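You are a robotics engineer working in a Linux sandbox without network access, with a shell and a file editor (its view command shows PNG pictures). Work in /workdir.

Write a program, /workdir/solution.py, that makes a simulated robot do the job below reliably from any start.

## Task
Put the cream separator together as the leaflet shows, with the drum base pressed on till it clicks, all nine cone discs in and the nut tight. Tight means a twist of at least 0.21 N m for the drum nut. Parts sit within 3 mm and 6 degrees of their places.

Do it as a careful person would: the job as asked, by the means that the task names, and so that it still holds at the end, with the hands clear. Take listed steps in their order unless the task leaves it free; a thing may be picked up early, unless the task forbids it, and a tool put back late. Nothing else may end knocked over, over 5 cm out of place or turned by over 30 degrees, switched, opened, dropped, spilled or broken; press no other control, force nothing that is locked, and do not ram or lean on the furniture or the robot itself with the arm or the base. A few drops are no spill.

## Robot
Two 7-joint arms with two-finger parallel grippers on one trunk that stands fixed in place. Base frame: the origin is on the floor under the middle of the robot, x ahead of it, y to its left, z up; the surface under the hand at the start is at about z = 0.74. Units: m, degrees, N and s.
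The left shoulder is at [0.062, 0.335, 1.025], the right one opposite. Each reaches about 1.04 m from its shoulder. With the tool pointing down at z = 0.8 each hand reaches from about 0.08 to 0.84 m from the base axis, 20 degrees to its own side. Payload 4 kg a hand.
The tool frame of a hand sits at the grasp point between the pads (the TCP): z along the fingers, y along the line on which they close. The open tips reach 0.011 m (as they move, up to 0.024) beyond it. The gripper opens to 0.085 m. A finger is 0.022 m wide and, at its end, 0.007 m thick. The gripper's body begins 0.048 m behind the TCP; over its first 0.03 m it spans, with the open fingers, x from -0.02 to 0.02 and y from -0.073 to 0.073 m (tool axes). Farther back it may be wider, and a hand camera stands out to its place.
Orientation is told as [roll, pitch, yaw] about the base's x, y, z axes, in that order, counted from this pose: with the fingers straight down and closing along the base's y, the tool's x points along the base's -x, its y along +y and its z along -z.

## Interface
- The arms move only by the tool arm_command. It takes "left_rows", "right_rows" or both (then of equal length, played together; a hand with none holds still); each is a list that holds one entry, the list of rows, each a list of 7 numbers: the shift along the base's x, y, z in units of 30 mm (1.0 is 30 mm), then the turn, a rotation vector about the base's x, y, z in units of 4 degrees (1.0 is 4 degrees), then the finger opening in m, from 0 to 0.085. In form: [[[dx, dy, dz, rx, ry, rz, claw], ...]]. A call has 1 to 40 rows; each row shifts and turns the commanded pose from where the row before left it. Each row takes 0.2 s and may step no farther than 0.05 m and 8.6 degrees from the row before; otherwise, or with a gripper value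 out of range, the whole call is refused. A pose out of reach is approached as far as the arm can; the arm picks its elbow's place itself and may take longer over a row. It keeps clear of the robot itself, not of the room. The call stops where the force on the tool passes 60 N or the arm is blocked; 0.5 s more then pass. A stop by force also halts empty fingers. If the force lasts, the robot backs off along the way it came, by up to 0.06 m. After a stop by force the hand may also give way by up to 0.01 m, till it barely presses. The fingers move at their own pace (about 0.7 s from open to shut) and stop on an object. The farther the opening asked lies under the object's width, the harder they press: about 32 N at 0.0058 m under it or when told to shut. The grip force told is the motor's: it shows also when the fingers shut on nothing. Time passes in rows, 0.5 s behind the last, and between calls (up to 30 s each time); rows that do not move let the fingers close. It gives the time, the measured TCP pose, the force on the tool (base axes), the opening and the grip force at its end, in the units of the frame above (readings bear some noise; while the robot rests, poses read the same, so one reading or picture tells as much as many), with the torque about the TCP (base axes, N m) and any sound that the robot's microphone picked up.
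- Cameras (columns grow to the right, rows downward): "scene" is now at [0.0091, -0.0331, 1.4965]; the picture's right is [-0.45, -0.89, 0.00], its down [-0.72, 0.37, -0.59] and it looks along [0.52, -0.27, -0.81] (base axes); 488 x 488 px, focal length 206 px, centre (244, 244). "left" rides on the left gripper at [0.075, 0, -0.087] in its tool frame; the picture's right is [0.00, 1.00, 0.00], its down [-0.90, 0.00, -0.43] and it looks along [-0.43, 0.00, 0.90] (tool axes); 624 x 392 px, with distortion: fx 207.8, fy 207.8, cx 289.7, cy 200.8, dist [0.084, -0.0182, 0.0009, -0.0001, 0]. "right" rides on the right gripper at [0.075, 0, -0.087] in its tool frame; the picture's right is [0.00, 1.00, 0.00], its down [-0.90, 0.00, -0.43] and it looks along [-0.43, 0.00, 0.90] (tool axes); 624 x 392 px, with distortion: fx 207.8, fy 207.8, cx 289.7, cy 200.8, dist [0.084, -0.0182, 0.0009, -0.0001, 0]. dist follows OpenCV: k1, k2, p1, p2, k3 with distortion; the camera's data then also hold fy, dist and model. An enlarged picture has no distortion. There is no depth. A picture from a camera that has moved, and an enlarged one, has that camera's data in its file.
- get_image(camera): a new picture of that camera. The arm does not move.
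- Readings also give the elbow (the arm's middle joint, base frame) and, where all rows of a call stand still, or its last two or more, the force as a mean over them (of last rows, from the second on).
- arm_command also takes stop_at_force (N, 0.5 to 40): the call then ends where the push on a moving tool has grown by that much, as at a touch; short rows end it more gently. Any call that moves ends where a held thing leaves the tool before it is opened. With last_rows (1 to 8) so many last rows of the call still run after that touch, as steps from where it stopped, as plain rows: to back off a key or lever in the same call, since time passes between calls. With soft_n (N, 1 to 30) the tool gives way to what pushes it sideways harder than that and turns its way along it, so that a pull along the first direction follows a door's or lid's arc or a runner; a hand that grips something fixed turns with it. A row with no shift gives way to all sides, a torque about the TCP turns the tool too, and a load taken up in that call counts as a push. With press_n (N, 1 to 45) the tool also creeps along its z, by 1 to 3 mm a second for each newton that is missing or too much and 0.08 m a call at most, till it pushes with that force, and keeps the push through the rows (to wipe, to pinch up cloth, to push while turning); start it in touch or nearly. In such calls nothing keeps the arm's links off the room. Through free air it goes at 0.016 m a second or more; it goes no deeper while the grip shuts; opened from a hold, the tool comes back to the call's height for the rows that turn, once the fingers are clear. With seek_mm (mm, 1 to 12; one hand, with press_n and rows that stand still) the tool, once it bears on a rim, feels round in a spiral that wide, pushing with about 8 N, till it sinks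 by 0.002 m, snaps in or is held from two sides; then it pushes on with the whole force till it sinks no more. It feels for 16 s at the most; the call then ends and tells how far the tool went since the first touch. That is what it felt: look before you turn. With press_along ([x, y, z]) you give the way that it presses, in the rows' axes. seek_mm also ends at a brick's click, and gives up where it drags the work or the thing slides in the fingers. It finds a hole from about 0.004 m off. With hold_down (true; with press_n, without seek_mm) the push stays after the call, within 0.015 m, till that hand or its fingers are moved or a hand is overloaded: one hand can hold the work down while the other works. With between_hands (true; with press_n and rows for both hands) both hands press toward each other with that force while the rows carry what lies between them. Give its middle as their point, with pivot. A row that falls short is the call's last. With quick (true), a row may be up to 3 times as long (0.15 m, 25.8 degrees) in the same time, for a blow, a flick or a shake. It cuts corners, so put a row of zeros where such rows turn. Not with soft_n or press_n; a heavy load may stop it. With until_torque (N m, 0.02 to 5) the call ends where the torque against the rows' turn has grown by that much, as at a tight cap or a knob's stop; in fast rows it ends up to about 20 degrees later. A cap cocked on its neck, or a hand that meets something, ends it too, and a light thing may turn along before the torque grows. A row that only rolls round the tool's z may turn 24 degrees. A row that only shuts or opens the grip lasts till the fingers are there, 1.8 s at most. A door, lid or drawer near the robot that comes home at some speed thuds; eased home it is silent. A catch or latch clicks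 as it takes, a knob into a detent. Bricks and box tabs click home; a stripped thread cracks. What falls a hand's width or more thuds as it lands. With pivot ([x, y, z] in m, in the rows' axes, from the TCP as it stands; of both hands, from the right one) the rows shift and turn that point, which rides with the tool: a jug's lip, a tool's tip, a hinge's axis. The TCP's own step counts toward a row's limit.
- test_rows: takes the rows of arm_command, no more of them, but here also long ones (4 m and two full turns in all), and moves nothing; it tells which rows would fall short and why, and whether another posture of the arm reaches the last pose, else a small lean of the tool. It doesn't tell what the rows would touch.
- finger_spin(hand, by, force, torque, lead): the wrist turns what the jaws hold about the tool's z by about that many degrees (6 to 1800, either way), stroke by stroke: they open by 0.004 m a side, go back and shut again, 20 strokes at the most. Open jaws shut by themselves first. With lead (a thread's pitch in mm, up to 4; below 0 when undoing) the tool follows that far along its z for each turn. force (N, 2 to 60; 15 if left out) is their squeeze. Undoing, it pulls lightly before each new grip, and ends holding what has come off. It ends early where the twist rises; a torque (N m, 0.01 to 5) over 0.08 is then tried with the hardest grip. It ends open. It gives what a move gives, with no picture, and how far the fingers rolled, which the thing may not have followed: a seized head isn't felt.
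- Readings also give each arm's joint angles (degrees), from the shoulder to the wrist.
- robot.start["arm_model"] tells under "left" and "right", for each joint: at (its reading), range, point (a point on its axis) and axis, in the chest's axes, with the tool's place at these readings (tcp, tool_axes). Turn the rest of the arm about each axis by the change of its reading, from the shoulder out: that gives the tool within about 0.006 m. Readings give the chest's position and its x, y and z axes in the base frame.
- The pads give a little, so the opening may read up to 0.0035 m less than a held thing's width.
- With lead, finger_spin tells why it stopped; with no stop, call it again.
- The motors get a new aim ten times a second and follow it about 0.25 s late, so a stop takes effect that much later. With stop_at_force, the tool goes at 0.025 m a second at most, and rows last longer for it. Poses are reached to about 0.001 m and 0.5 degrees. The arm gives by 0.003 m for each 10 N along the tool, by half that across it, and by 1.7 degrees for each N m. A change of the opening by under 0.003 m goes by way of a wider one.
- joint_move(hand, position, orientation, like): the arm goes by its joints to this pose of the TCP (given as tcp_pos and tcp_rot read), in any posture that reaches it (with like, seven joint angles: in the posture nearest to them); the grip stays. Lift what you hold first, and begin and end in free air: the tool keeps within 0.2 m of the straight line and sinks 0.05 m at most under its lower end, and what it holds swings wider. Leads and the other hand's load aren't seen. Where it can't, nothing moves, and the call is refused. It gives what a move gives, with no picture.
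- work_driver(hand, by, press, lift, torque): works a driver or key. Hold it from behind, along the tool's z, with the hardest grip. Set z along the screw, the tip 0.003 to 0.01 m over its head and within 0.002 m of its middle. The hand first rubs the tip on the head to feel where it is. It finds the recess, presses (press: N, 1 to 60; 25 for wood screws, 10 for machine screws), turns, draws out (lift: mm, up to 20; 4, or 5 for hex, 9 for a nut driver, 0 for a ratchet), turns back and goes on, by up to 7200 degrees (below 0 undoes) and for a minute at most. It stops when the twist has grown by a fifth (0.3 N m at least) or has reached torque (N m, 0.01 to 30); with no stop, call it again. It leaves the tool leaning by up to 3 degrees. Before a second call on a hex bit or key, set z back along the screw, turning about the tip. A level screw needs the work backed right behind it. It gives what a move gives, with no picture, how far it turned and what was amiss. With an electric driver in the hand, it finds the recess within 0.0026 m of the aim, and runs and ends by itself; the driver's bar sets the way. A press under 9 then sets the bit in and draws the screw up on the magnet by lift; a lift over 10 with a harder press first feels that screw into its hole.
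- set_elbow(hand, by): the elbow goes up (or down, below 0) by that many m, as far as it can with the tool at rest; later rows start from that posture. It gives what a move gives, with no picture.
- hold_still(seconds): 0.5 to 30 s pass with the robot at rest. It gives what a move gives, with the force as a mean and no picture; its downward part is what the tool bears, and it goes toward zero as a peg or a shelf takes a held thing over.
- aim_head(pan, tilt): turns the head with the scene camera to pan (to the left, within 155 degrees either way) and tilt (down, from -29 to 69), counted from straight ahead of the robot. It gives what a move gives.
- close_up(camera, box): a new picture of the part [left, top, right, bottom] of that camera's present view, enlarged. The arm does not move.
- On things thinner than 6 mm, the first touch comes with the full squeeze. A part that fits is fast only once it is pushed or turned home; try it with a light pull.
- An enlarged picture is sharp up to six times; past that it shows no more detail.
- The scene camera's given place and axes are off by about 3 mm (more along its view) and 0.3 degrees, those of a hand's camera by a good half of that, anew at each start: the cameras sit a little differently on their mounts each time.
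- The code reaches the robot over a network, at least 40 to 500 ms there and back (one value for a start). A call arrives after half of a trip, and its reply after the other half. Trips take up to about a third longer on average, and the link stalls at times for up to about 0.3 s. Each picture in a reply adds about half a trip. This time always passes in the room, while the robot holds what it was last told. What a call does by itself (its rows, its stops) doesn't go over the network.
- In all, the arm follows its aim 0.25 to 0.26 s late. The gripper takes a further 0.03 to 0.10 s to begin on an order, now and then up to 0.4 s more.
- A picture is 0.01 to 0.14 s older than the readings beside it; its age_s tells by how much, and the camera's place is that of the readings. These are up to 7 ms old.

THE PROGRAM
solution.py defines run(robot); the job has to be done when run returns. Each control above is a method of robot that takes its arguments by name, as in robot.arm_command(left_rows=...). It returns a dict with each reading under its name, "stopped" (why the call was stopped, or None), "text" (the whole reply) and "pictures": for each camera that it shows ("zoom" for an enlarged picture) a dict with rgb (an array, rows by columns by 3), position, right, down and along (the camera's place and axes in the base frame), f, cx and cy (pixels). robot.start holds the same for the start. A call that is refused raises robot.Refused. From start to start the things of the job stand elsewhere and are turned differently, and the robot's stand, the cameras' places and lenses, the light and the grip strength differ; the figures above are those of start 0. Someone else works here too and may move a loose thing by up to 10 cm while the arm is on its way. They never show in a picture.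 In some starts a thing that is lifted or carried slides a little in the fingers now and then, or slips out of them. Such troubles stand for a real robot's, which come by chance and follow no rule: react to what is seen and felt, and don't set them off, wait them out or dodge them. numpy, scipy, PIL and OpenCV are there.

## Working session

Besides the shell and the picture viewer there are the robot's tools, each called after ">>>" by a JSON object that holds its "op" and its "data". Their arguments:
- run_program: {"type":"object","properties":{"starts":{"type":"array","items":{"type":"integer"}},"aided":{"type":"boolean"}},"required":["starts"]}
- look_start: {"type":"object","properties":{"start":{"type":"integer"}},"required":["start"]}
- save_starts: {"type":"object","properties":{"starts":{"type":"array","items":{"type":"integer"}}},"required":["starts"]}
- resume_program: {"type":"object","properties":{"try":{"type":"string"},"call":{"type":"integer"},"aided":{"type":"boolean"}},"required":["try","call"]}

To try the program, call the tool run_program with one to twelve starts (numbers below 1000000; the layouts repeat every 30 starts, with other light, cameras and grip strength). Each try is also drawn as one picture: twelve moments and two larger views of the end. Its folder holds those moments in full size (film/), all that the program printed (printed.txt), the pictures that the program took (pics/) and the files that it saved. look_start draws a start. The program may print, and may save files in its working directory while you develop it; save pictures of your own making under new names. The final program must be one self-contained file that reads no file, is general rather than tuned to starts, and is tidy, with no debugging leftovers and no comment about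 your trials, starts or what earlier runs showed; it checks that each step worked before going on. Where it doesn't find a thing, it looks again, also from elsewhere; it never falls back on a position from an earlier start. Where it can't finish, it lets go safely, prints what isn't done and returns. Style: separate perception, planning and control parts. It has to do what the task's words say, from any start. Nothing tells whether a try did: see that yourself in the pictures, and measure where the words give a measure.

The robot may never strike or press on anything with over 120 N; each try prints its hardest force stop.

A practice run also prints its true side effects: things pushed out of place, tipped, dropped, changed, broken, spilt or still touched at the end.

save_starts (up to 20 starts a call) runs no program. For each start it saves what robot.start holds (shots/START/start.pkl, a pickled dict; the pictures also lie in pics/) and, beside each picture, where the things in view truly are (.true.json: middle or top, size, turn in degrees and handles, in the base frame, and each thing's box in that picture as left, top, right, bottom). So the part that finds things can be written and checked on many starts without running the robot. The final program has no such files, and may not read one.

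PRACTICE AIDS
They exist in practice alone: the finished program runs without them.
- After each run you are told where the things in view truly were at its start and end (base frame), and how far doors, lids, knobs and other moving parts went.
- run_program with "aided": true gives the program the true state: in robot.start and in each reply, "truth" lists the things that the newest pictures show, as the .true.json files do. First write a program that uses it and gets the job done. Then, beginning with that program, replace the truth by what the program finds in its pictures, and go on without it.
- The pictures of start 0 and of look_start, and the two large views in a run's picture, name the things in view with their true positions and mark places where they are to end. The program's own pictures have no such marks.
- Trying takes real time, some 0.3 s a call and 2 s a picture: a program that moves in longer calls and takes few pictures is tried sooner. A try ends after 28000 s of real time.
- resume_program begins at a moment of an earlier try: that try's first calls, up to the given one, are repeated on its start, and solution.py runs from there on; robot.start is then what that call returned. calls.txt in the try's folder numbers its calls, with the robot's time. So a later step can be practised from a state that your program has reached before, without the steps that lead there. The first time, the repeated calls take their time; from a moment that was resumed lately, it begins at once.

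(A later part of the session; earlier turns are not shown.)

```bash
cd /workdir/dev; cat src/40_planning.py
```

```text
# ======================================================================================================
# Planning
# ======================================================================================================

UPPER_ARM, FOREARM, WRIST = 420.0, 314.0, 309.0
WIDE_OPEN = 85.0
HOVER = 70.0  # how far off a part the hand has its last look at it
WITHDRAWN = 130.0  # how far off the other hand it turns on its side for a handover
ALL_ROUND = np.arange(0, 360, 15)


class Reach:
    """What an arm can do with its elbow up."""

    def __init__(self, shoulder):
        self.shoulder = shoulder
        self.shunned = []  # poses of the hand that have just let it down

    def joints(self, hand):
        """The ways from the shoulder to the elbow and to the wrist."""
        to_wrist = hand.p + WRIST * hand.axis - self.shoulder
        span, along = np.linalg.norm(to_wrist, axis=-1, keepdims=True), unit(to_wrist)
        ahead = (UPPER_ARM ** 2 - FOREARM ** 2 + span ** 2) / (2 * span)
        aside = np.sqrt(np.maximum(UPPER_ARM ** 2 - ahead ** 2, 0))
        return along * ahead + unit(UP - along * along[..., 2:]) * aside, to_wrist

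    def strain(self, hand):
        """How near the arm is to its limits with the hand at this pose; infinite beyond them."""
        elbow, wrist = self.joints(hand)
        hinge = np.cross(wrist - elbow, -hand.axis)
        shares = np.abs([(np.linalg.norm(wrist, axis=-1) - 497) / 227,
                         (angle_between(wrist - elbow, -hand.axis) - 64) / 50,
                         angle_between(hinge, np.cross(UP, wrist)) / 120,
                         angle_between(hinge, -hand.R[..., 1]) / 165])
        doubt = sum(4 * np.exp(-((hand.p - other.p) ** 2).sum(-1) / 60 ** 2 - ((hand.R - other.R) ** 2).sum((-2, -1)))
                    for other in self.shunned)
        return np.where(shares.max(0) < 1, (shares ** 8).sum(0) + doubt, np.inf)

    def winding(self, hand, wrist_roll=0.0):
        """The hand's yaw, counted on so that the last joint never has to pass its stop between two poses."""
        middle = bearing(hand.p + WRIST * hand.axis - self.shoulder) + 180 + wrist_roll
        return middle + wrapped(bearing(hand.R[:, 1]) - 90 - middle)


class Bench:
    """What stands where."""

    def __init__(self):
        self.table = Thing(TABLE, Pose(TABLE_HEIGHT * UP))
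        self.mats, self.fixtures, self.loose, self.stack = [], [], [], []

    @property
    def ground(self):
        return [self.table, *self.mats]

    def standing(self, *but):
        return [thing for thing in self.fixtures + self.loose + self.stack if thing not in but]

    def obstacles(self, *but):
        return self.ground + self.standing(*but)

    def without(self, part):
        other = copy(self)
        other.loose = [thing for thing in self.loose if thing is not part]
        return other

    def over_stack(self, place):
        return np.linalg.norm((place - self.stack[0].pose.p)[:2]) < 65

    def level(self, places):
        """The height of the table or mat at these places."""
        probes = np.insert(np.asarray(places, float)[..., :2], 2, TABLE_HEIGHT + MAT_THICKNESS / 2, axis=-1)
        return TABLE_HEIGHT + MAT_THICKNESS * np.any([mat.distance(probes) < 0 for mat in self.mats], axis=0)

    def spots(self, centre, radius, gap):
        """Points on the ground round the centre."""
        places = Sheet([centre - radius, centre + radius], gap).places.reshape(-1, 2)
        return np.insert(places, 2, self.level(places), axis=1)

    def missing(self, shape):
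        return self.to_mount.count(shape) > sum(part.shape is shape for part in self.loose)

    def stacked(self, shape):
        return [thing for thing in self.stack if thing.shape is shape]

    @property
    def to_mount(self):
        return ORDER[len(self.stack[1:]):]

    def add_loose(self, part):
        """Notes a part, never sunk into the ground, and the peg or rails that it waits on."""
        points = part.skin()
        height = (points[:, 2] - self.level(points)).min()
        part.pose = part.pose.shifted(max(-height, 0) * UP)
        self.loose.append(part)
        if part.shape in RAISED and 4 < height < 30 and self.mats and clearance(part.pose.p[None], self.fixtures) > 20:
            mat = min(self.mats, key=lambda mat: np.linalg.norm(mat.pose.p - part.pose.p))
            self.fixtures.append(Thing(RAILS if part.shape is RING else PEG, Pose(part.pose.p, mat.pose.R)))

    def move_stack(self, member, pose):
        """Moves the stack over the table so that this member of it comes to the pose."""
        motion = yawed(pose.heading, pose.p * (1, 1, 0)) @ yawed(member.pose.heading, member.pose.p * (1, 1, 0)).inverse
        for thing in self.stack:
            thing.pose = motion @ thing.pose


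def top_of(things):
    return max(thing.skin()[:, 2].max() for thing in things)


def hand_points(opening, load=None):
    """Points all over the hand, and over what it holds, in the hand's frame."""
    return np.concatenate([fingers(round(opening)).skin(4.0), PALM.skin(14.0)] + ([load.skin()] if load else []))


def hand_body(hand, opening):
    return [Thing(fingers(round(opening)), hand), Thing(PALM, hand)]


@dataclass
class Hold:
    """Where the fingers take a part: across `width`, with their tips at height `tips`, never under `floor`.

    They open by `play` more than that, and may stay higher by `spare` where the ground is in their way.
    """
    width: float
    tips: float
    floor: float
    play: float
    most_lean: float = 40.0
    off_axis: float = 0.0
    spare: float = 0.0


HOLDS = {
    DRUM: Hold(16, 64, 50, 24), RING: Hold(70, -5, -7.5, 12, most_lean=30, spare=7),
    DISC: Hold(58, -9, -14.5, 14, spare=11), TOP_DISC: Hold(28, 15.5, 13.5, 16), HOOD: Hold(38, 62.5, 60.5, 16),
    NUT: Hold(32.2, 2.5, 2, 12, spare=4), CHAMBER: Hold(68.8, 15, 12.5, 14),
    FLOAT: Hold(14, 13.8, 13.3, 16, most_lean=30), BOWL: Hold(2.6, 50, 47, 13, most_lean=20, off_axis=73.9),
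    MILK_SPOUT: Hold(4.0, 21, 20, 13, most_lean=20, off_axis=53.7),
    CREAM_SPOUT: Hold(4.0, 21, 20, 13, most_lean=20, off_axis=53.7)}


# Belts (height, width, distance from the axis) across which a part can be taken however it lies.
BELTS = {DRUM: ((40, 16, 0), (6, 77.6, 0)), RING: ((1.75, 70, 0),), DISC: ((1, 58, 0),), TOP_DISC: ((1, 58, 0),),
         HOOD: ((10, 68.9, 0), (30, 68.9, 0)), NUT: ((6, 32.2, 0),), CHAMBER: ((23, 68.8, 0), (1.5, 2.9, 49.4)),
         FLOAT: ((3, 57.8, 0),), BOWL: ((57, 2.6, 73.9), (4, 78.6, 0)),
         MILK_SPOUT: ((25, 4, 53.7), (10, 14.5, 48)), CREAM_SPOUT: ((25, 4, 53.7), (10, 14.5, 48))}


@dataclass
class Grip:
    hand: Pose  # in the part's frame
    width: float
    opening: float
    cost: float
    spare: float = 0.0
    grounded: bool = False  # whether the finger tips go down to the ground


def round_grips(shape):
    hold = HOLDS[shape]
    for lean in np.arange(0, hold.most_lean + 1, 10):
        contact = max(hold.tips + 4, hold.floor + 4 * np.cos(np.radians(lean)) + 11 * np.sin(np.radians(lean)))
        for side, yaw in product({hold.off_axis, -hold.off_axis}, ALL_ROUND):
            hand = Pose().spun(yaw) @ Pose((0, side, contact), turned(pitch=lean)).raised(tip_reach(hold.width) - 4)
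            yield Grip(hand, hold.width, hold.width + hold.play, lean / 10, hold.spare)


def plug_grips(pose):
    """A standing plug is pinched from above; a lying one is taken aslant, by its handle or its stem."""
    if pose.tilt < 30:
        for lean, yaw in product((0, 15, 30), (90, 270)):
            hand = Pose().spun(yaw) @ Pose((0, 0, 70), turned(pitch=lean)).raised(tip_reach(10))
            yield Grip(hand, 10.0, 28.0, lean / 10)
        return
    top_up = Pose().spun(0 if pose.R[2, 0] > 0 else 180)
    for slant, flip, (width, place, cost) in product((35, 45, 60, 75, 90, 105), (0, 180), ((34, 61, 0), (10, 35, 1))):
        tips = (11 * abs(np.cos(np.radians(slant))) - 5, 0, place + slant / 9)
        hand = top_up @ Pose(tips, turned(pitch=slant)).raised(tip_reach(width)).spun(flip)
        lean = (pose @ hand).tilt
        yield Grip(hand, width, width + 12, cost + lean / 30 + max(slant - 45, 0) / 45 + flip / 180, spare=3.5)


def grips(part):
    return plug_grips(part.pose) if part.shape is PLUG else round_grips(part.shape)


def belt_grips(part):
    """Grips from above on a part that has fallen over."""
    for (height, width, off_axis), lean, depth in product(BELTS[part.shape], range(-180, 180, 15), (4, 8)):
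        for side, yaw in product({off_axis, -off_axis}, ALL_ROUND + bearing(part.pose.R[2])):
            hand = Pose().spun(yaw) @ Pose((0, side, height), turned(pitch=lean)).raised(tip_reach(width) - depth)
            lean_there, skew = (part.pose @ hand).tilt, abs((part.pose @ hand).R[2, 1])
            if lean_there < 50 and skew < 0.7:
                yield Grip(hand, width, min(width + 12, WIDE_OPEN), lean_there / 30 + skew + 4 / depth, spare=2.0)


def over_ground(grip, part, bench):
    """The grip, raised where the shut fingers would go into the ground; None if that takes too much."""
    hand = part.pose @ grip.hand
    tips = hand @ np.concatenate([fingers(round(opening)).skin(4.0) for opening in (grip.width, grip.opening)])
    depth = (bench.level(tips) - tips[:, 2]).max()
    if depth < -1.2:
        return grip
    if depth > grip.spare:
        return None
    return replace(grip, hand=part.pose.inverse @ hand.shifted(depth * UP), opening=grip.width + 9, grounded=True)


@dataclass
class Goal:
    """Where a part is to be set down from above."""
    base: Thing  # what it comes to rest on, or is guided by
    choices: Pose  # the poses that it may have, in the frame of the base
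    entry: float  # the height over them at which it may first touch
    staging: float  # a height over them at which it is clear of everything
    most_lean: float = 90.0  # of the hand

    @property
    def poses(self):
        return self.base.pose @ self.choices


# For each part: the part that guides it, its height on that when seated, and when it may first touch.
SEATS = {
    DRUM: (HOUSING, 61.2, 78), RING: (DRUM, 5.2, 50), DISC: (DRUM, 13.1, 85), TOP_DISC: (DRUM, 12.2, 85),
    HOOD: (DRUM, 8.5, 65), NUT: (DRUM, 81.4, 96), MILK_SPOUT: (HOUSING, 103.1, 140),
    CREAM_SPOUT: (MILK_SPOUT, 26.0, 33), CHAMBER: (CREAM_SPOUT, 26.0, 33), FLOAT: (CHAMBER, 10.2, 37),
    BOWL: (CHAMBER, 27.0, 37), PLUG: (BOWL, 10.0, 26)}
DISC_PITCH = 4.0
HEADINGS = {MILK_SPOUT: [-50], CREAM_SPOUT: [50], PLUG: [0, 180]}  # from the label's, as the leaflet shows them


def seat_for(shape, bench):
    guide_shape, height, entry = SEATS[shape]
    guide = bench.stacked(guide_shape)[0]
    if shape in (DISC, TOP_DISC):
        height += DISC_PITCH * len(bench.stacked(DISC))
    headings = np.add(HEADINGS.get(shape, ALL_ROUND), bench.stack[0].pose.heading - guide.pose.heading)
    staging = top_of(bench.stack) + 22 - guide.pose.p[2] - height
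    return Goal(guide, yawed(headings, height * UP), entry - height, staging, 3.0 if shape is NUT else 90.0)


def resting_place(shape, pose, bench):
    """The goal of putting a part down in this pose."""
    spins = [0] if shape in HEADINGS or pose.tilt > 10 else ALL_ROUND
    return Goal(bench.table, bench.table.pose.inverse @ pose.spun(spins), 20.0, 45.0)


def plan_setting(reach, goal, load, opening, bench, hand_now):
    """The best of the goal's poses for this load, as (cost, index), or None."""
    hands = goal.poses @ load.pose.inverse
    costs = (reach.strain(hands) + reach.strain(hands.shifted(goal.staging * UP))
             + angle_between(hands.R[..., 1], hand_now.R[:, 1]) / 180)
    costs[hands.tilt > goal.most_lean] = np.inf
    others = [thing for thing in bench.standing(*bench.stack) if thing.shape not in (PEG, RAILS)]
    points = hand_points(opening)
    for index in np.argsort(costs):
        if np.isinf(costs[index]):
            break
        if clearance(hands[index] @ points, others, 8) > 6 and clearance(hands[index] @ points, bench.ground, 3) > -5:
            return costs[index], index
    return None


def free_way_in(part, grip, bench):
    """The room that the open hand has on its way down to this grip."""
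    points = part.pose @ grip.hand @ hand_points(grip.opening)
    points = np.concatenate([points + height * UP for height in (0, 6, 12, 20, 30)])
    if (clearance(points, [part], 3) < 0.4 or clearance(points + 2 * UP, bench.ground, 3) < 0
            or clearance(part.pose @ grip.hand @ fingers(round(grip.width)).skin(4.0), [part], 3) < -1.6):
        return 0.0
    return clearance(points, bench.standing(part), 12)


def ranked(reach, part, candidates, hand_now):
    """The grips that this arm can reach, as (cost, grip), the easiest first."""
    hands = [part.pose @ grip.hand for grip in candidates]
    hands = Pose([hand.p for hand in hands], [hand.R for hand in hands])
    costs = ([grip.cost for grip in candidates] + reach.strain(hands) + reach.strain(hands.shifted(HOVER * UP))
             + angle_between(hands.R[..., 1], hand_now.R[:, 1]) / 180)
    return [(costs[index], candidates[index]) for index in np.argsort(costs) if np.isfinite(costs[index])]


def plan_grip(reach, part, goal, bench, hand_now, most_cost=np.inf):
    """The best grip with which this arm can take the part and bring it to the goal: (cost, grip) or None."""
    bench, best = bench.without(part), None
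    for cost, grip in ranked(reach, part, list(grips(part)), hand_now):
        if cost >= most_cost:
            break
        grip = over_ground(grip, part, bench)
        setting = grip and plan_setting(reach, goal, Thing(part.shape, grip.hand.inverse), grip.width + 8, bench,
                                        part.pose @ grip.hand)
        if setting and cost + setting[0] < most_cost:
            room = free_way_in(part, grip, bench)
            if room > 1.5 and cost + setting[0] + 6 / room - 0.5 < most_cost:
                most_cost = cost + setting[0] + 6 / room - 0.5
                best = most_cost, grip
    return best


def can_swing(reach, hand, points, bench):
    """Whether the hand can turn about its TCP from upright to this pose."""
    poses = sweep(hand.aligned(UP), hand, 0, np.linspace(0, 1, 13))
    return (all(np.isfinite(reach.strain(pose)) for pose in poses)
            and all(clearance(pose @ points, bench.obstacles(), 21) > 20 for pose in poses[::-2]))


def meeting_poses(giver, taker, giving, taking):
    """Poses of a part in the air at which two arms can reach these hand poses on it, the easiest first."""
    level = Pose().aligned(taking.axis - giving.axis).R.T
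    side = np.sign(taker.shoulder[1])
    turns = np.array([turned(yaw=yaw) @ turned(roll=-90 * side) @ turned(yaw=spin) @ level
                      for yaw, spin in product((-25, 0, 25), ALL_ROUND)])
    places = np.array(list(product((380, 470), (-240, -120, 0, 120), (900, 980, 1060, 1140))))
    poses = Pose(np.repeat(places, len(turns), axis=0), np.tile(turns, (len(places), 1, 1)))
    costs = poses.p[:, 2] / 150
    for reach, hands in ((giver, poses @ giving), (taker, poses @ taking)):
        costs = costs + reach.strain(hands) + reach.strain(hands.raised(WITHDRAWN))
        costs[hands.tilt > 105] = np.inf
    return [poses[index] for index in np.argsort(costs)[:150] if np.isfinite(costs[index])]


def plan_handover(giver, taker, load, width, goal, bench):
    """Where the load is passed on, and the other hand's grip that gets it to the goal: (pose, grip) or None."""
    giving, options = load.pose.inverse, []
    for grip in round_grips(load.shape):
        points = grip.hand @ np.concatenate([hand_points(grip.opening), fingers(round(grip.width)).skin(4.0)])
        ways = [points + back * way for back in (0, 15, 40) for way in (grip.hand.axis, -giving.axis)]
        room = clearance(np.concatenate(ways), hand_body(giving, width) + hand_body(giving, width + 10), 15)
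        if room > 4:
            options.append((grip.cost + 20 / room, grip))
    onward = (grip for _, grip in sorted(options, key=lambda option: option[0])
              if plan_setting(taker, goal, Thing(load.shape, grip.hand.inverse), grip.width + 8, bench, Pose()))
    for grip in islice(onward, 6):
        for pose in meeting_poses(giver, taker, giving, grip.hand):
            if all(can_swing(reach, (pose @ hand).raised(back), hand_points(70, Thing(load.shape, hand.inverse)), bench)
                   for (reach, hand), back in product(((giver, giving), (taker, grip.hand)), (0, WITHDRAWN))):
                return pose, grip
    return None


def plan_rescue(giver, taker, part, goal, bench, hand_now):
    """A grip with which one arm can take a fallen part and pass it to the other: (cost, grip) or None."""
    bench, options = bench.without(part), []
    for cost, grip in ranked(giver, part, list(belt_grips(part)), hand_now):
        grip = over_ground(grip, part, bench)
        room = free_way_in(part, grip, bench) if grip else 0.0
        if room > 1.5:
            options.append((cost + 6 / room, grip))
        if len(options) > 20:
            break
    for cost, grip in sorted(options, key=lambda option: option[0])[::4]:
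        if plan_handover(giver, taker, Thing(part.shape, grip.hand.inverse), grip.width, goal, bench):
            return cost, grip
    return None


def lowest_release(hand, openings, bench):
    """How far over this pose the hand has to stay to be clear of the stack and the ground, or None."""
    tips = hand @ np.concatenate([fingers(round(opening)).skin(4.0) for opening in openings])
    skin = np.concatenate([thing.skin() for thing in bench.stack])
    for height in np.arange(0, 60, 1.0):
        if (clearance(tips + height * UP, bench.stack + bench.ground, 3) > 0.5
                and Thing(PALM, hand.shifted(height * UP)).distance(skin).min() > 3):
            return height
    return None


def plan_nudge(reach, part, seat):
    """Where shut fingers touch the high side of a part that hangs over its seat, and their drag; or None."""
    offset = (part.pose.p - seat.p) * (1, 1, 0)
    outward = unit(offset - 30 * part.pose.axis * (1, 1, 0))
    tips = seat.p * (1, 1, 0) + outward * np.clip(offset @ outward + 31, 33, 38) + top_of([part]) * UP
    hands = yawed(bearing(outward) + np.array([-10, 0, 10, 170, 180, 190]), tips + tip_reach(0) * UP)
    costs = reach.strain(hands) + (0.2, 0, 0.2, 0.2, 0, 0.2)
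    drag = -outward * np.clip(offset @ outward + 1, 2.5, tips @ outward - seat.p @ outward - 29.5)
    return (hands[np.argmin(costs)], drag) if np.isfinite(costs.min()) else None


def free_places(part, attitude, bench, near):
    """Poses with this attitude in which the part could lie well clear of the rest, at four places near a point."""
    lying = Pose(-attitude @ part.shape.ball[0] * (part.shape is PLUG), attitude)
    lying.p[2] = -(part.shape.skin() @ attitude[2]).min()
    width = np.hypot(*(lying @ part.shape.skin())[:, :2].T).max() + 6
    outline = cv2.convexHull(np.concatenate([mat.skin(100.0) for mat in bench.mats])[:, :2].astype(np.float32))

    def free(spot):
        cover = spot + np.concatenate([round_points(radius, 10, 24) for radius in (width, width / 2, 0)])
        return (cv2.pointPolygonTest(outline, tuple(spot[:2]), True) > width and (bench.level(cover) == spot[2]).all()
                and clearance(cover, bench.standing(part), 40) > 20)

    spots = sorted(bench.spots(near, 480.0, 30.0), key=lambda spot: np.linalg.norm(spot - near))
    return [yawed(heading, spot) @ lying for spot in islice(filter(free, spots), 0, 8, 2)
            for heading in (ALL_ROUND[::2] if part.shape in HEADINGS or lying.tilt > 10 else [0])]


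def at_rest(part):
    """The attitude in which a part is laid down."""
    if part.shape is PLUG:
        return turned(pitch=92.7) @ turned(yaw=180 * (part.pose.R[2, 0] > 0))
    return np.eye(3)


# Lines of sight in the hand's frame that pass the fingers; the last one passes any load too.
AHEAD, TO_LEFT, TO_RIGHT, BESIDE = unit(np.array([(24, 0, -100), (20, 70, -100), (20, -70, -100), (-8, 75, -100)]))


def plan_view(reach, eye, point, sight, points, bench, hand_now, earlier=()):
    """A pose of the hand, unlike the earlier ones, at which the sight from its camera ends at the point, or None."""
    options = []
    for lean, yaw in product((-15, 0, 15, 30, 45), ALL_ROUND):
        turn = turned(pitch=lean, yaw=yaw)
        hand = Pose(point - turn @ (eye + sight), turn)
        cost = reach.strain(hand) + abs(lean) / 45 + np.linalg.norm(hand_now.step_to(hand)[3:]) / 180
        for other in earlier:
            cost += 3 * np.exp(-(np.linalg.norm(other.step_to(hand)[3:]) / 70) ** 2)
            cost += 3 * np.exp(-(angle_between(other @ eye - point, hand @ eye - point) / 22) ** 2)
        options.append((cost, hand))
    for cost, hand in sorted(options, key=lambda option: option[0]):
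        if np.isfinite(cost) and clearance(hand @ points, bench.obstacles()) > 20:
            return hand
    return None


def sweep(start, end, turn, shares):
    """Poses at these shares of the straight way from start to end, on which the hand yaws by `turn`."""
    step = start.step_to(end.stepped(np.r_[0, 0, 0, -turn * UP]))
    return [start.stepped(step * share).stepped(np.r_[0, 0, 0, turn * share * UP]) for share in shares]


def plan_route(reach, start, end, turn, points, obstacles, keep_low):
    """The lowest clear way up, across and down, as legs (from, to, yaw), or None.

    Where a leaning hand cannot go so high, it crosses upright. With `keep_low` it rises to a high end only near it.
    """
    def clear(pose):
        return clearance(pose @ points, obstacles, 13) > 12

    def lifted(pose, level):
        return pose.shifted(max(level - pose.p[2], 0) * UP)

    def way(one, other, yaw):
        step = one.step_to(other)
        count = int(max(np.linalg.norm(step[:3]) / 15, abs(yaw) / 8, angle_between(one.axis, other.axis) / 4))
        return sweep(one, other, yaw, np.linspace(0, 1, count + 2))

    def stops(pose, level, upright):
        if not upright or pose.tilt < 3:
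            return [pose, lifted(pose, level)]
        free = next(filter(clear, (pose.shifted(height * UP) for height in range(0, 150, 15))), pose)
        return [pose, free, lifted(free.aligned(UP), level)]

    def routes():
        back = (start.p - end.p) * (1, 1, 0)
        for level in np.arange(start.p[2] + 10, end.p[2] - 30, 10) if keep_low else ():
            feet = (end.shifted(gap * unit(back) + (level - end.p[2]) * UP)
                    for gap in np.arange(60, min(np.linalg.norm(back) - 20, 200), 15))
            for foot in islice(filter(clear, feet), 0, 3, 2):
                yield [start, lifted(start, level)], [foot, lifted(foot, end.p[2]), end]
        low, high = sorted((start.p[2], end.p[2]))
        for level, upright in product([*np.arange(high, high + 300, 15), *np.arange(high, low, -30)], (False, True)):
            yield stops(start, level, upright), stops(end, level, upright)[::-1]

    fallback = None
    for first, last in routes():
        legs = [*zip(first, first[1:], [0, 0]), (first[-1], last[0], turn), *zip(last, last[1:], [0, 0])]
        reachable = all(np.isfinite(reach.strain(pose)) for leg in legs for pose in way(*leg)[1:-1])
        crossing = [leg for leg in legs if np.abs(leg[0].step_to(leg[1])[[0, 1, 3, 4, 5]]).max() > 0.1
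                    or leg in legs[1:-1]]
        if (reachable or not fallback) and all(clear(pose) for leg in crossing for pose in way(*leg)):
            if reachable:
                return legs
            fallback = legs
    return fallback
```

```bash
cd /workdir/dev; cat src/50_control.py; sed -n 1,270p src/60_job.py
```

```text
# ======================================================================================================
# Control
# ======================================================================================================


class Setback(Exception):
    """A step did not work; it may be tried again. `lost_at` is where the part went missing, if it did."""

    def __init__(self, message, lost_at=None):
        super().__init__(message)
        self.lost_at = lost_at


class Link:
    """The robot and its newest readings."""

    def __init__(self, robot):
        self.robot, self.readings = robot, robot.start
        self.sounds = []

    def call(self, control, **arguments):
        try:
            reply = getattr(self.robot, control)(**arguments)
        except self.robot.Refused as refusal:
            raise Setback(f'{control} was refused: {refusal}') from refusal
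        if 'left_tcp_pos' in reply:
            self.readings = reply
        self.sounds += [line for line in reply['text'].splitlines() if line.startswith('heard')]
        return reply

    def wide_picture(self, camera):
        pictures = self.robot.start['pictures']
        return pictures[camera] if camera in pictures else self.call('get_image', camera=camera)['pictures'][camera]

    def close_up(self, camera, box):
        return self.call('close_up', camera=camera, box=[int(edge) for edge in box])['pictures']['zoom']


class Arm:
    """One arm with its gripper and camera. `load` is what it holds, placed in the hand's frame."""

    ROWS_A_CALL = 40

    def __init__(self, link, side):
        self.link, self.side = link, side
        self.sign = 1 if side == 'left' else -1
        start = link.robot.start
        shoulder = start['chest position'] + np.array(start['arm_model'][side]['point'][1]) @ start['chest axes']
        self.reach = Reach(1000 * shoulder)
        self.lens = link.wide_picture(side)
        self.camera = Camera(self.lens)
        self.mount = self.pose.inverse @ told_pose(self.lens)
        self.aim = self.pose  # the pose that the hand scatters about
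        self.opening = WIDE_OPEN
        self.load, self.load_width = None, 0.0
        self.swung = False  # whether the hand is turned on its side for a handover

    def reading(self, name):
        return np.array(self.link.readings[f'{self.side}_{name}'], float)

    @property
    def pose(self):
        return Pose(1000 * self.reading('tcp_pos'), turned(*self.reading('tcp_rot')))

    @property
    def width(self):
        return 1000 * float(self.reading('gripper_width'))

    @property
    def load_pose(self):
        return self.pose @ self.load.pose

    @property
    def points(self):
        return hand_points(max(self.width, self.opening), self.load)

    @property
    def body(self):
        return hand_body(self.pose, self.width) + ([Thing(self.load.shape, self.load_pose)] if self.load else [])

    def turn_to(self, goal):
        """By how much the hand has to yaw to come to the goal."""
        return self.reach.winding(goal) - self.reach.winding(self.pose, -self.sign * self.reading('joint angles')[6])

    def command(self, steps, **options):
        rows = [[*map(float, step / (30, 30, 30, 4, 4, 4)), float(self.opening) / 1000] for step in steps]
        reply = self.link.call('arm_command', **{f'{self.side}_rows': [rows]}, **options)
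        self.check_load(reply)
        return reply['stopped']

    def play(self, poses, **options):
        """Takes the hand through the poses, one a row. Returns why it stopped early, if it did."""
        for first in range(0, len(poses), self.ROWS_A_CALL):
            way = [self.aim, *poses[first:first + self.ROWS_A_CALL]]
            try:
                stopped = self.command([before.step_to(after) for before, after in zip(way, way[1:])], **options)
            finally:
                miss = way[-1].step_to(self.pose)
                self.aim = way[-1].stepped(0.35 * miss) if np.linalg.norm(miss) < 2.8 else self.pose
            if stopped or np.linalg.norm(miss[:3]) > 7 or np.linalg.norm(miss[3:]) > 4:
                self.aim = self.pose
                return stopped or 'out of reach'
        return None

    def press(self, force, drag=(0, 0, 0)):
        """Presses straight down with this force, and drags the hand along meanwhile."""
        try:
            self.command([np.r_[drag, 0, 0, 0] / 8] * 8, press_n=force, press_along=[0, 0, -1])
        finally:
            self.aim = self.pose

    def check_load(self, reply):
        if self.load and ('left the tool' in (reply['stopped'] or '') or self.width < self.load_width - 3):
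            lost, self.load = Thing(self.load.shape, self.load_pose), None
            raise Setback(f'the {lost.shape.name} left the fingers', lost.middle)

    @staticmethod
    def leg(start, end, turn=0.0, stride=42.0):
        """Row poses for a straight move that starts and ends softly, with a rest behind it."""
        swing = abs(turn) + np.linalg.norm(start.step_to(Pose(R=turned(yaw=-turn) @ end.R))[3:])
        count = int(1.5 * max(np.linalg.norm(end.p - start.p) / stride, swing / 8.2)) + 1
        shares = np.arange(1, count + 1) / count
        return [*sweep(start, end, turn, shares ** 2 * (3 - 2 * shares)), end]

    def go(self, poses):
        """A move through free air."""
        stopped = self.play(poses)
        if stopped:
            self.reach.shunned.append(poses[-1])
            raise Setback(f'the {self.side} arm did not get there: {stopped}')

    def glide(self, goal, stride=25.0):
        self.go(self.leg(self.aim, goal, stride=stride))

    def raise_elbow(self):
        """Keeps the arm in the posture that the plans count on, high over everything."""
        sag = (self.reach.shoulder + self.reach.joints(self.pose)[0] - 1000 * self.reading('elbow'))[2]
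        if sag > 15:
            self.check_load(self.link.call('set_elbow', hand=self.side, by=float(sag / 1000)))
            self.aim = self.pose

    def travel(self, goal, obstacles):
        """Goes to the goal: up, across and down."""
        if not self.load:
            self.raise_elbow()
        legs = plan_route(self.reach, self.aim, goal, self.turn_to(goal), self.points, obstacles, bool(self.load))
        if legs is None:
            raise Setback(f'the {self.side} arm has no clear way')
        strides = [20.0] + [42.0] * (len(legs) - 2) + [25.0]
        self.go([pose for leg, stride in zip(legs, strides) if leg[2] or np.linalg.norm(leg[0].step_to(leg[1])) > 0.1
                 for pose in self.leg(*leg, stride)] or [goal])
        if not self.load:
            self.raise_elbow()

    def swing_to(self, goal, obstacles):
        """Goes to the goal's place upright, and turns on its side there."""
        self.travel(goal.aligned(UP), obstacles)
        self.swung = True
        self.glide(goal)

    def swing_back(self):
        if self.swung:
            if not self.load:
                self.play(self.leg(self.aim, self.aim.raised(WITHDRAWN), stride=15.0))
            self.glide(self.aim.aligned(UP))
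            self.swung = False

    def settle(self, goal, within=0.5):
        """Creeps to the goal in short moves, which are the most exact."""
        for _ in range(3):
            miss = self.pose.step_to(goal)
            if np.linalg.norm(miss[:2]) < within and abs(miss[2]) < 1.5 and np.linalg.norm(miss[3:]) < 0.8:
                return
            if self.play(self.leg(self.aim, goal, stride=6.0)):
                return

    def feel(self, goal, force, stride=4.0):
        """Moves straight to the goal, unless the hand meets something. Returns whether it did."""
        step = self.pose.step_to(goal)
        count = int(max(np.linalg.norm(step[:3]) / stride, np.linalg.norm(step[3:]) / 2)) + 1
        return bool(self.play(sweep(self.aim, goal, 0, np.arange(1, count + 1) / count), stop_at_force=force))

    def set_fingers(self, opening):
        self.opening = float(np.clip(opening, 0, WIDE_OPEN))
        self.command([np.zeros(6)])

    def let_go(self, opening):
        self.load = None
        self.set_fingers(opening)

    def spin(self, angle, torque, pitch):
        """Screws what stands between the fingers. Returns whether the twist rose; the fingers end open."""
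        self.load = None
        reply = self.link.call('finger_spin', hand=self.side, by=angle, torque=torque, lead=np.sign(angle) * pitch)
        self.aim, self.opening = self.pose, self.width
        return 'rose to the torque' in (reply['stopped'] or '')

    def view(self, box):
        view = View(self.link.close_up(self.side, box), self.camera)
        view.hiders = [Thing(fingers(round(self.width)), self.pose)]
        return view

    def look(self, points):
        """An enlarged picture that holds these points."""
        local = (self.pose @ self.mount).inverse @ points
        lens = self.lens
        matrix = np.array([[lens['f'], 0, lens['cx']], [0, lens['fy'], lens['cy']], [0, 0, 1]])
        local[:, 2] = np.maximum(local[:, 2], 0.5 * np.linalg.norm(local[:, :2], axis=1))
        pixels = cv2.projectPoints(local, np.zeros(3), np.zeros(3), matrix, np.array(lens['dist'], float))[0][:, 0]
        size = np.array(lens['rgb'].shape[1::-1])
        middle, half = (pixels.min(0) + pixels.max(0)) / 2, np.ptp(pixels, axis=0) / 2 + 3
        half = size * np.clip((half / size).max(), 1 / 12, 0.45)
        middle = np.clip(middle, half, size - half)
        return self.view([*(middle - half), *(middle + half)])


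# ======================================================================================================
# The job
# ======================================================================================================

SURVEY = (('left', 500, 230), ('right', 530, -40), ('right', 530, -330), ('right', 530, -650))
SURVEY_HEIGHT = 1160.0
WIDE_BOX = (100, 0, 480, 236)
NUT_PITCH, NUT_TORQUE = 1.5, 0.33
MOST_MISSES = 2  # after which a part is put down and taken anew
SEATED = (2.2, 1.8, 3.0, 4.0)  # the most misfit of a part that sits right


def padded(thing, margin):
    """Points that enclose the thing with a margin."""
    points = thing.skin()
    return points + margin * unit(points - thing.middle)


def misfit(shape, pose, goal):
    """How far a part's pose is off the nearest of the goal's: across, over it, in tilt and in heading."""
    wanted = goal.poses[np.argmin(angle_between(goal.poses.R[..., 0], pose.R[:, 0]))]
    shift = pose @ shape.ball[0] - wanted @ shape.ball[0]
    turn = angle_between(wanted.R[:, 0], pose.R[:, 0]) if shape in HEADINGS else 0.0
    return np.array([np.hypot(*shift[:2]), abs(shift[2]), angle_between(wanted.axis, pose.axis), turn])


class Worker:
    """Gets about with one arm at a time, while the other waits aside, and keeps track of the bench."""

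    def __init__(self, robot):
        self.link = Link(robot)
        self.arms = {side: Arm(self.link, side) for side in ('right', 'left')}
        self.arm = self.arms['left']
        self.bench = Bench()
        self.random = np.random.default_rng(0)
        self.lost_at = None  # where the next part went missing

    def persist(self, step, tries=7):
        """Runs the step till it works, getting clear after each setback."""
        for tries_left in range(tries)[::-1]:
            try:
                return step()
            except Setback as setback:
                print(f'Setback: {setback}.')
                self.note(setback)
                if not tries_left:
                    raise
                try:
                    self.get_clear()
                except Setback as further:
                    self.note(further)

    def note(self, setback):
        if setback.lost_at is not None:
            self.lost_at = setback.lost_at

    # ---- getting about

    def other(self, arm):
        return next(other for other in self.arms.values() if other is not arm)

    def get_clear(self):
        for arm in self.arms.values():
            if not arm.load and arm.width < WIDE_OPEN - 4 and (arm is self.arm or arm.swung):
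                arm.set_fingers(arm.width + 4)
        self.use(next((arm for arm in self.arms.values() if arm.load), self.arm))
        self.arm.swing_back()
        self.rise()

    def rise(self):
        """Lifts the hand, and its load, straight up out of whatever stands round it."""
        arm = self.arm
        near = [thing for thing in self.bench.loose + self.bench.stack
                if np.linalg.norm((thing.middle - arm.pose.p)[:2]) < thing.radius + 60]
        height = max(top_of(near + [self.bench.table]), TABLE_HEIGHT + 45) + 20 - (arm.pose @ arm.points)[:, 2].min()
        if height > 0:
            arm.glide(arm.aim.shifted(height * UP), stride=15.0)

    def obstacles(self, arm):
        return self.bench.obstacles() + self.other(arm).body

    def travel(self, goal):
        self.arm.travel(goal, self.obstacles(self.arm))

    def park(self, arm):
        aside = yawed(130 * arm.sign, (290, 660 * arm.sign, 1150))
        if np.linalg.norm(arm.pose.p - aside.p) > 30:
            arm.swing_back()
            arm.travel(aside, self.obstacles(arm))

    def use(self, arm):
        """Makes this the working arm."""
        self.park(self.other(arm))
        self.arm = arm

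    # ---- looking

    def go_to_see(self, point, sight, earlier=()):
        """Brings a hand to where the sight from its camera ends at the point."""
        for arm in (self.arm, self.other(self.arm))[:1 if self.arm.load else 2]:
            points = hand_points(arm.width if arm.load else WIDE_OPEN, arm.load)
            hand = plan_view(arm.reach, arm.mount.p, point, sight, points, self.bench, arm.pose, earlier)
            if hand:
                self.use(arm)
                if not arm.load:
                    arm.opening = WIDE_OPEN
                self.travel(hand)
                return hand
        raise Setback('there is no place to look from')

    def views_round(self, points, distance, sights=(TO_LEFT, AHEAD, TO_RIGHT)):
        """Views of the points, each from another side."""
        hands = []
        for sight in sights:
            hands.append(self.go_to_see(points.mean(0), sight * distance, hands))
            yield self.arm.look(points)

    def survey(self):
        """Wide views of the whole table, from a little elsewhere each time."""
        shift = self.random.uniform(-50, 50, 3) * bool(self.bench.mats)
        views = []
        for side, x, y in SURVEY:
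            self.use(self.arms[side])
            self.arm.opening = WIDE_OPEN
            self.travel(yawed(90 * self.arm.sign + shift[2], (x + shift[0], y + shift[1], SURVEY_HEIGHT)))
            views.append(self.arm.view(WIDE_BOX))
        return views

    def take_stock(self, views, sightings=(), doubted=()):
        """Brings what is known of the loose parts up to date with these wide views."""
        bench = self.bench
        wanted = [*bench.to_mount] + [HOUSING, SOCKET] * (not bench.stack)
        bench.loose = [thing for thing in bench.loose if still_there(views, thing, bench.stack)]
        for thing in bench.loose:
            wanted.remove(thing.shape)
        sightings = [*sightings]
        for view, shape in product(views, dict.fromkeys(wanted)):
            sightings += search(view, shape, TABLE_HEIGHT + RAISED.get(shape, 4.0), 12 if shape is DISC else 5)
        for thing in pick_out(sightings, wanted, [*bench.stack[:1], *bench.loose, *doubted]):
            if thing.shape in ORDER:
                bench.add_loose(thing)
            else:
                (bench.stack if thing.shape is HOUSING else bench.fixtures).append(thing)

    def look_for(self, shape, views, centre, radius):
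        """Searches view after view for a part that may lie in any way round the centre. Returns it, or None."""
        bench, doubted = self.bench, []
        for view in views:
            known, spots = list(bench.loose), bench.spots(centre, radius, 3.0)
            for thing in known + bench.stack[:1] + doubted:
                spots = spots[np.linalg.norm((spots - thing.middle)[:, :2], axis=1) > 0.5 * thing.radius]
            self.take_stock([view], search_tumbled(view, shape, spots, bench.stack) if shape in BELTS else (), doubted)
            for sighted in [thing for thing in bench.loose if thing.shape is shape and thing not in known]:
                close = list(self.views_round(padded(sighted, 30), 160 + 1.5 * sighted.radius, (TO_LEFT, TO_RIGHT)))
                bench.loose.remove(sighted)
                part = make_out(close, sighted, bench.spots(sighted.middle, 20.0, 2.0), bench.stack + bench.loose)
                if part:
                    bench.add_loose(part)
                    return part
                doubted.append(sighted)
        return None

    def locate_leaflet(self):
        wide = self.link.wide_picture('scene')
        self.link.call('aim_head', pan=-13, tilt=40)
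        middle, half = np.array([wide['cx'], wide['cy']]), 0.55 * wide['f']
        picture = self.link.close_up('scene', [*(middle - half), *(middle + half)])
        leaflet = find_leaflet(View(picture, Camera(wide)))
        if leaflet is None:
            raise Setback('the leaflet is not to be seen')
        self.bench.fixtures = [leaflet]

    def calibrate(self, thing, level):
        """Looks from three sides at a thing on a known level, which gives its place and the camera's."""
        arm, views = self.arm, list(self.views_round(padded(thing, 14), 160 + thing.radius))
        guess = Thing(thing.shape, Pose((*thing.pose.p[:2], level)))
        thing.pose = fit(views, guess, Slack(5, 0.01, 0.01), tries=120).pose
        thing.pose = with_heading(views, thing).pose
        if arm is not self.arm or not calibrate(views, thing, arm.camera):
            raise Setback(f'the views of the {thing.shape.name} do not agree')

    def get_ready(self):
        bench = self.bench
        bench.stack, bench.loose = [], []
        views = self.survey()
        self.locate_leaflet()
        for view in views:
            view.hiders += bench.fixtures
        bench.mats = find_mats(views)
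        self.take_stock(views)
        discs = [part for part in bench.loose if part.shape is DISC and part.pose.p[2] > TABLE_HEIGHT + 16]
        if not (bench.stack and discs):
            raise Setback('the separator base or the discs are not to be seen')
        self.calibrate(bench.stack[0], TABLE_HEIGHT)
        self.use(self.arms['left'])
        self.calibrate(min(discs, key=lambda disc: np.linalg.norm(disc.pose.p - self.arm.reach.shoulder)),
                       TABLE_HEIGHT + RAISED[DISC])

    def follow_stack(self, views, member, slack=Slack(1.0, 0.3, 0.1, 0.3)):
        """Moves the stack to where the views show this member of it, if they do. Returns the fit."""
        found = fit(views, member, slack, [thing for thing in self.bench.stack if thing is not member])
        if found.good:
            self.bench.move_stack(member, found.pose)
        return found

    def sight_stack(self, view):
        """Moves the stack to where the view shows one of its wide rims. Returns whether it shows one."""
        bench = self.bench
        for member in (thing for thing in bench.stack[::-1] if thing.radius > 55):
            before, level = member.pose, member.pose.p[2]
            for guess in round_guesses(view, member.shape, Sheet.under(view, level), level, 3):
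                found = fit([view], Thing(member.shape, Pose(guess.p, before.R)), Slack(4, 0.5, 0.1, 0.1))
                if found.good and found.match > 0.65:
                    bench.move_stack(member, Pose(found.pose.p, before.R))
                    return True
        return False

    def relocate_stack(self):
        """Finds the separator again, and sees which parts are still on it."""
        bench, housing = self.bench, self.bench.stack[0]
        wide_views = self.views_round(housing.middle + round_points(190, 0, 12), 430, (AHEAD, TO_LEFT, TO_RIGHT))
        if not any(self.sight_stack(view) for view in wide_views):
            raise Setback('the separator is not to be seen')
        views = list(self.views_round(np.concatenate([padded(thing, 14) for thing in bench.stack]), 290))
        bench.move_stack(housing, with_heading(views, housing).pose)
        self.follow_stack(views, housing, Slack(1.5, 0.3, 0.1, 3))
        while bench.stack[1:] and not self.follow_stack(views, bench.stack[-1]).good:
            self.lost_at = bench.stack.pop().middle


class Fitter(Worker):
    """Takes parts and sets them down."""

    def __init__(self, robot):
        super().__init__(robot)
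        self.origin = None  # the pose in which the load was found
        self.misses = 0  # how often the load has failed to go in

    # ---- finding a part

    def known(self, shape):
        parts = [part for part in self.bench.loose if part.shape is shape]
        return min(parts, key=lambda part: np.linalg.norm(part.pose.p - self.bench.stack[0].pose.p), default=None)

    def find(self, shape):
        part = None
        if self.lost_at is not None:
            place, self.lost_at = np.r_[self.lost_at[:2], TABLE_HEIGHT], None
            views = self.views_round(place + round_points(180, 0, 12), 380, (AHEAD, TO_LEFT, TO_RIGHT))
            part = self.look_for(shape, views, place, 170.0)
        part = (part or self.known(shape)
                or self.look_for(shape, self.survey(), np.array([500.0, -200.0]), np.array([350.0, 750.0])))
        if part is None:
            raise Setback(f'the {shape.name} is not to be seen')
        return part

    def measure(self, part):
        """Measures a loose part from where the hand is."""
        view = self.arm.look(padded(part, 16))
        found = fit([view], part, Slack(4, 4, 3), self.bench.standing(part, *self.bench.fixtures), tries=100)
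        self.bench.loose.remove(part)
        place, part.pose = part.middle, found.pose
        if not (found.good and own_colour(view, part) > 0.4 and faces_so([view], part, if_hidden=True)):
            raise Setback(f'the {part.shape.name} is not where it was', place)
        self.bench.add_loose(part)

    # ---- taking it

    def choose_grip(self, part, goal, to_pass_on):
        best = None
```

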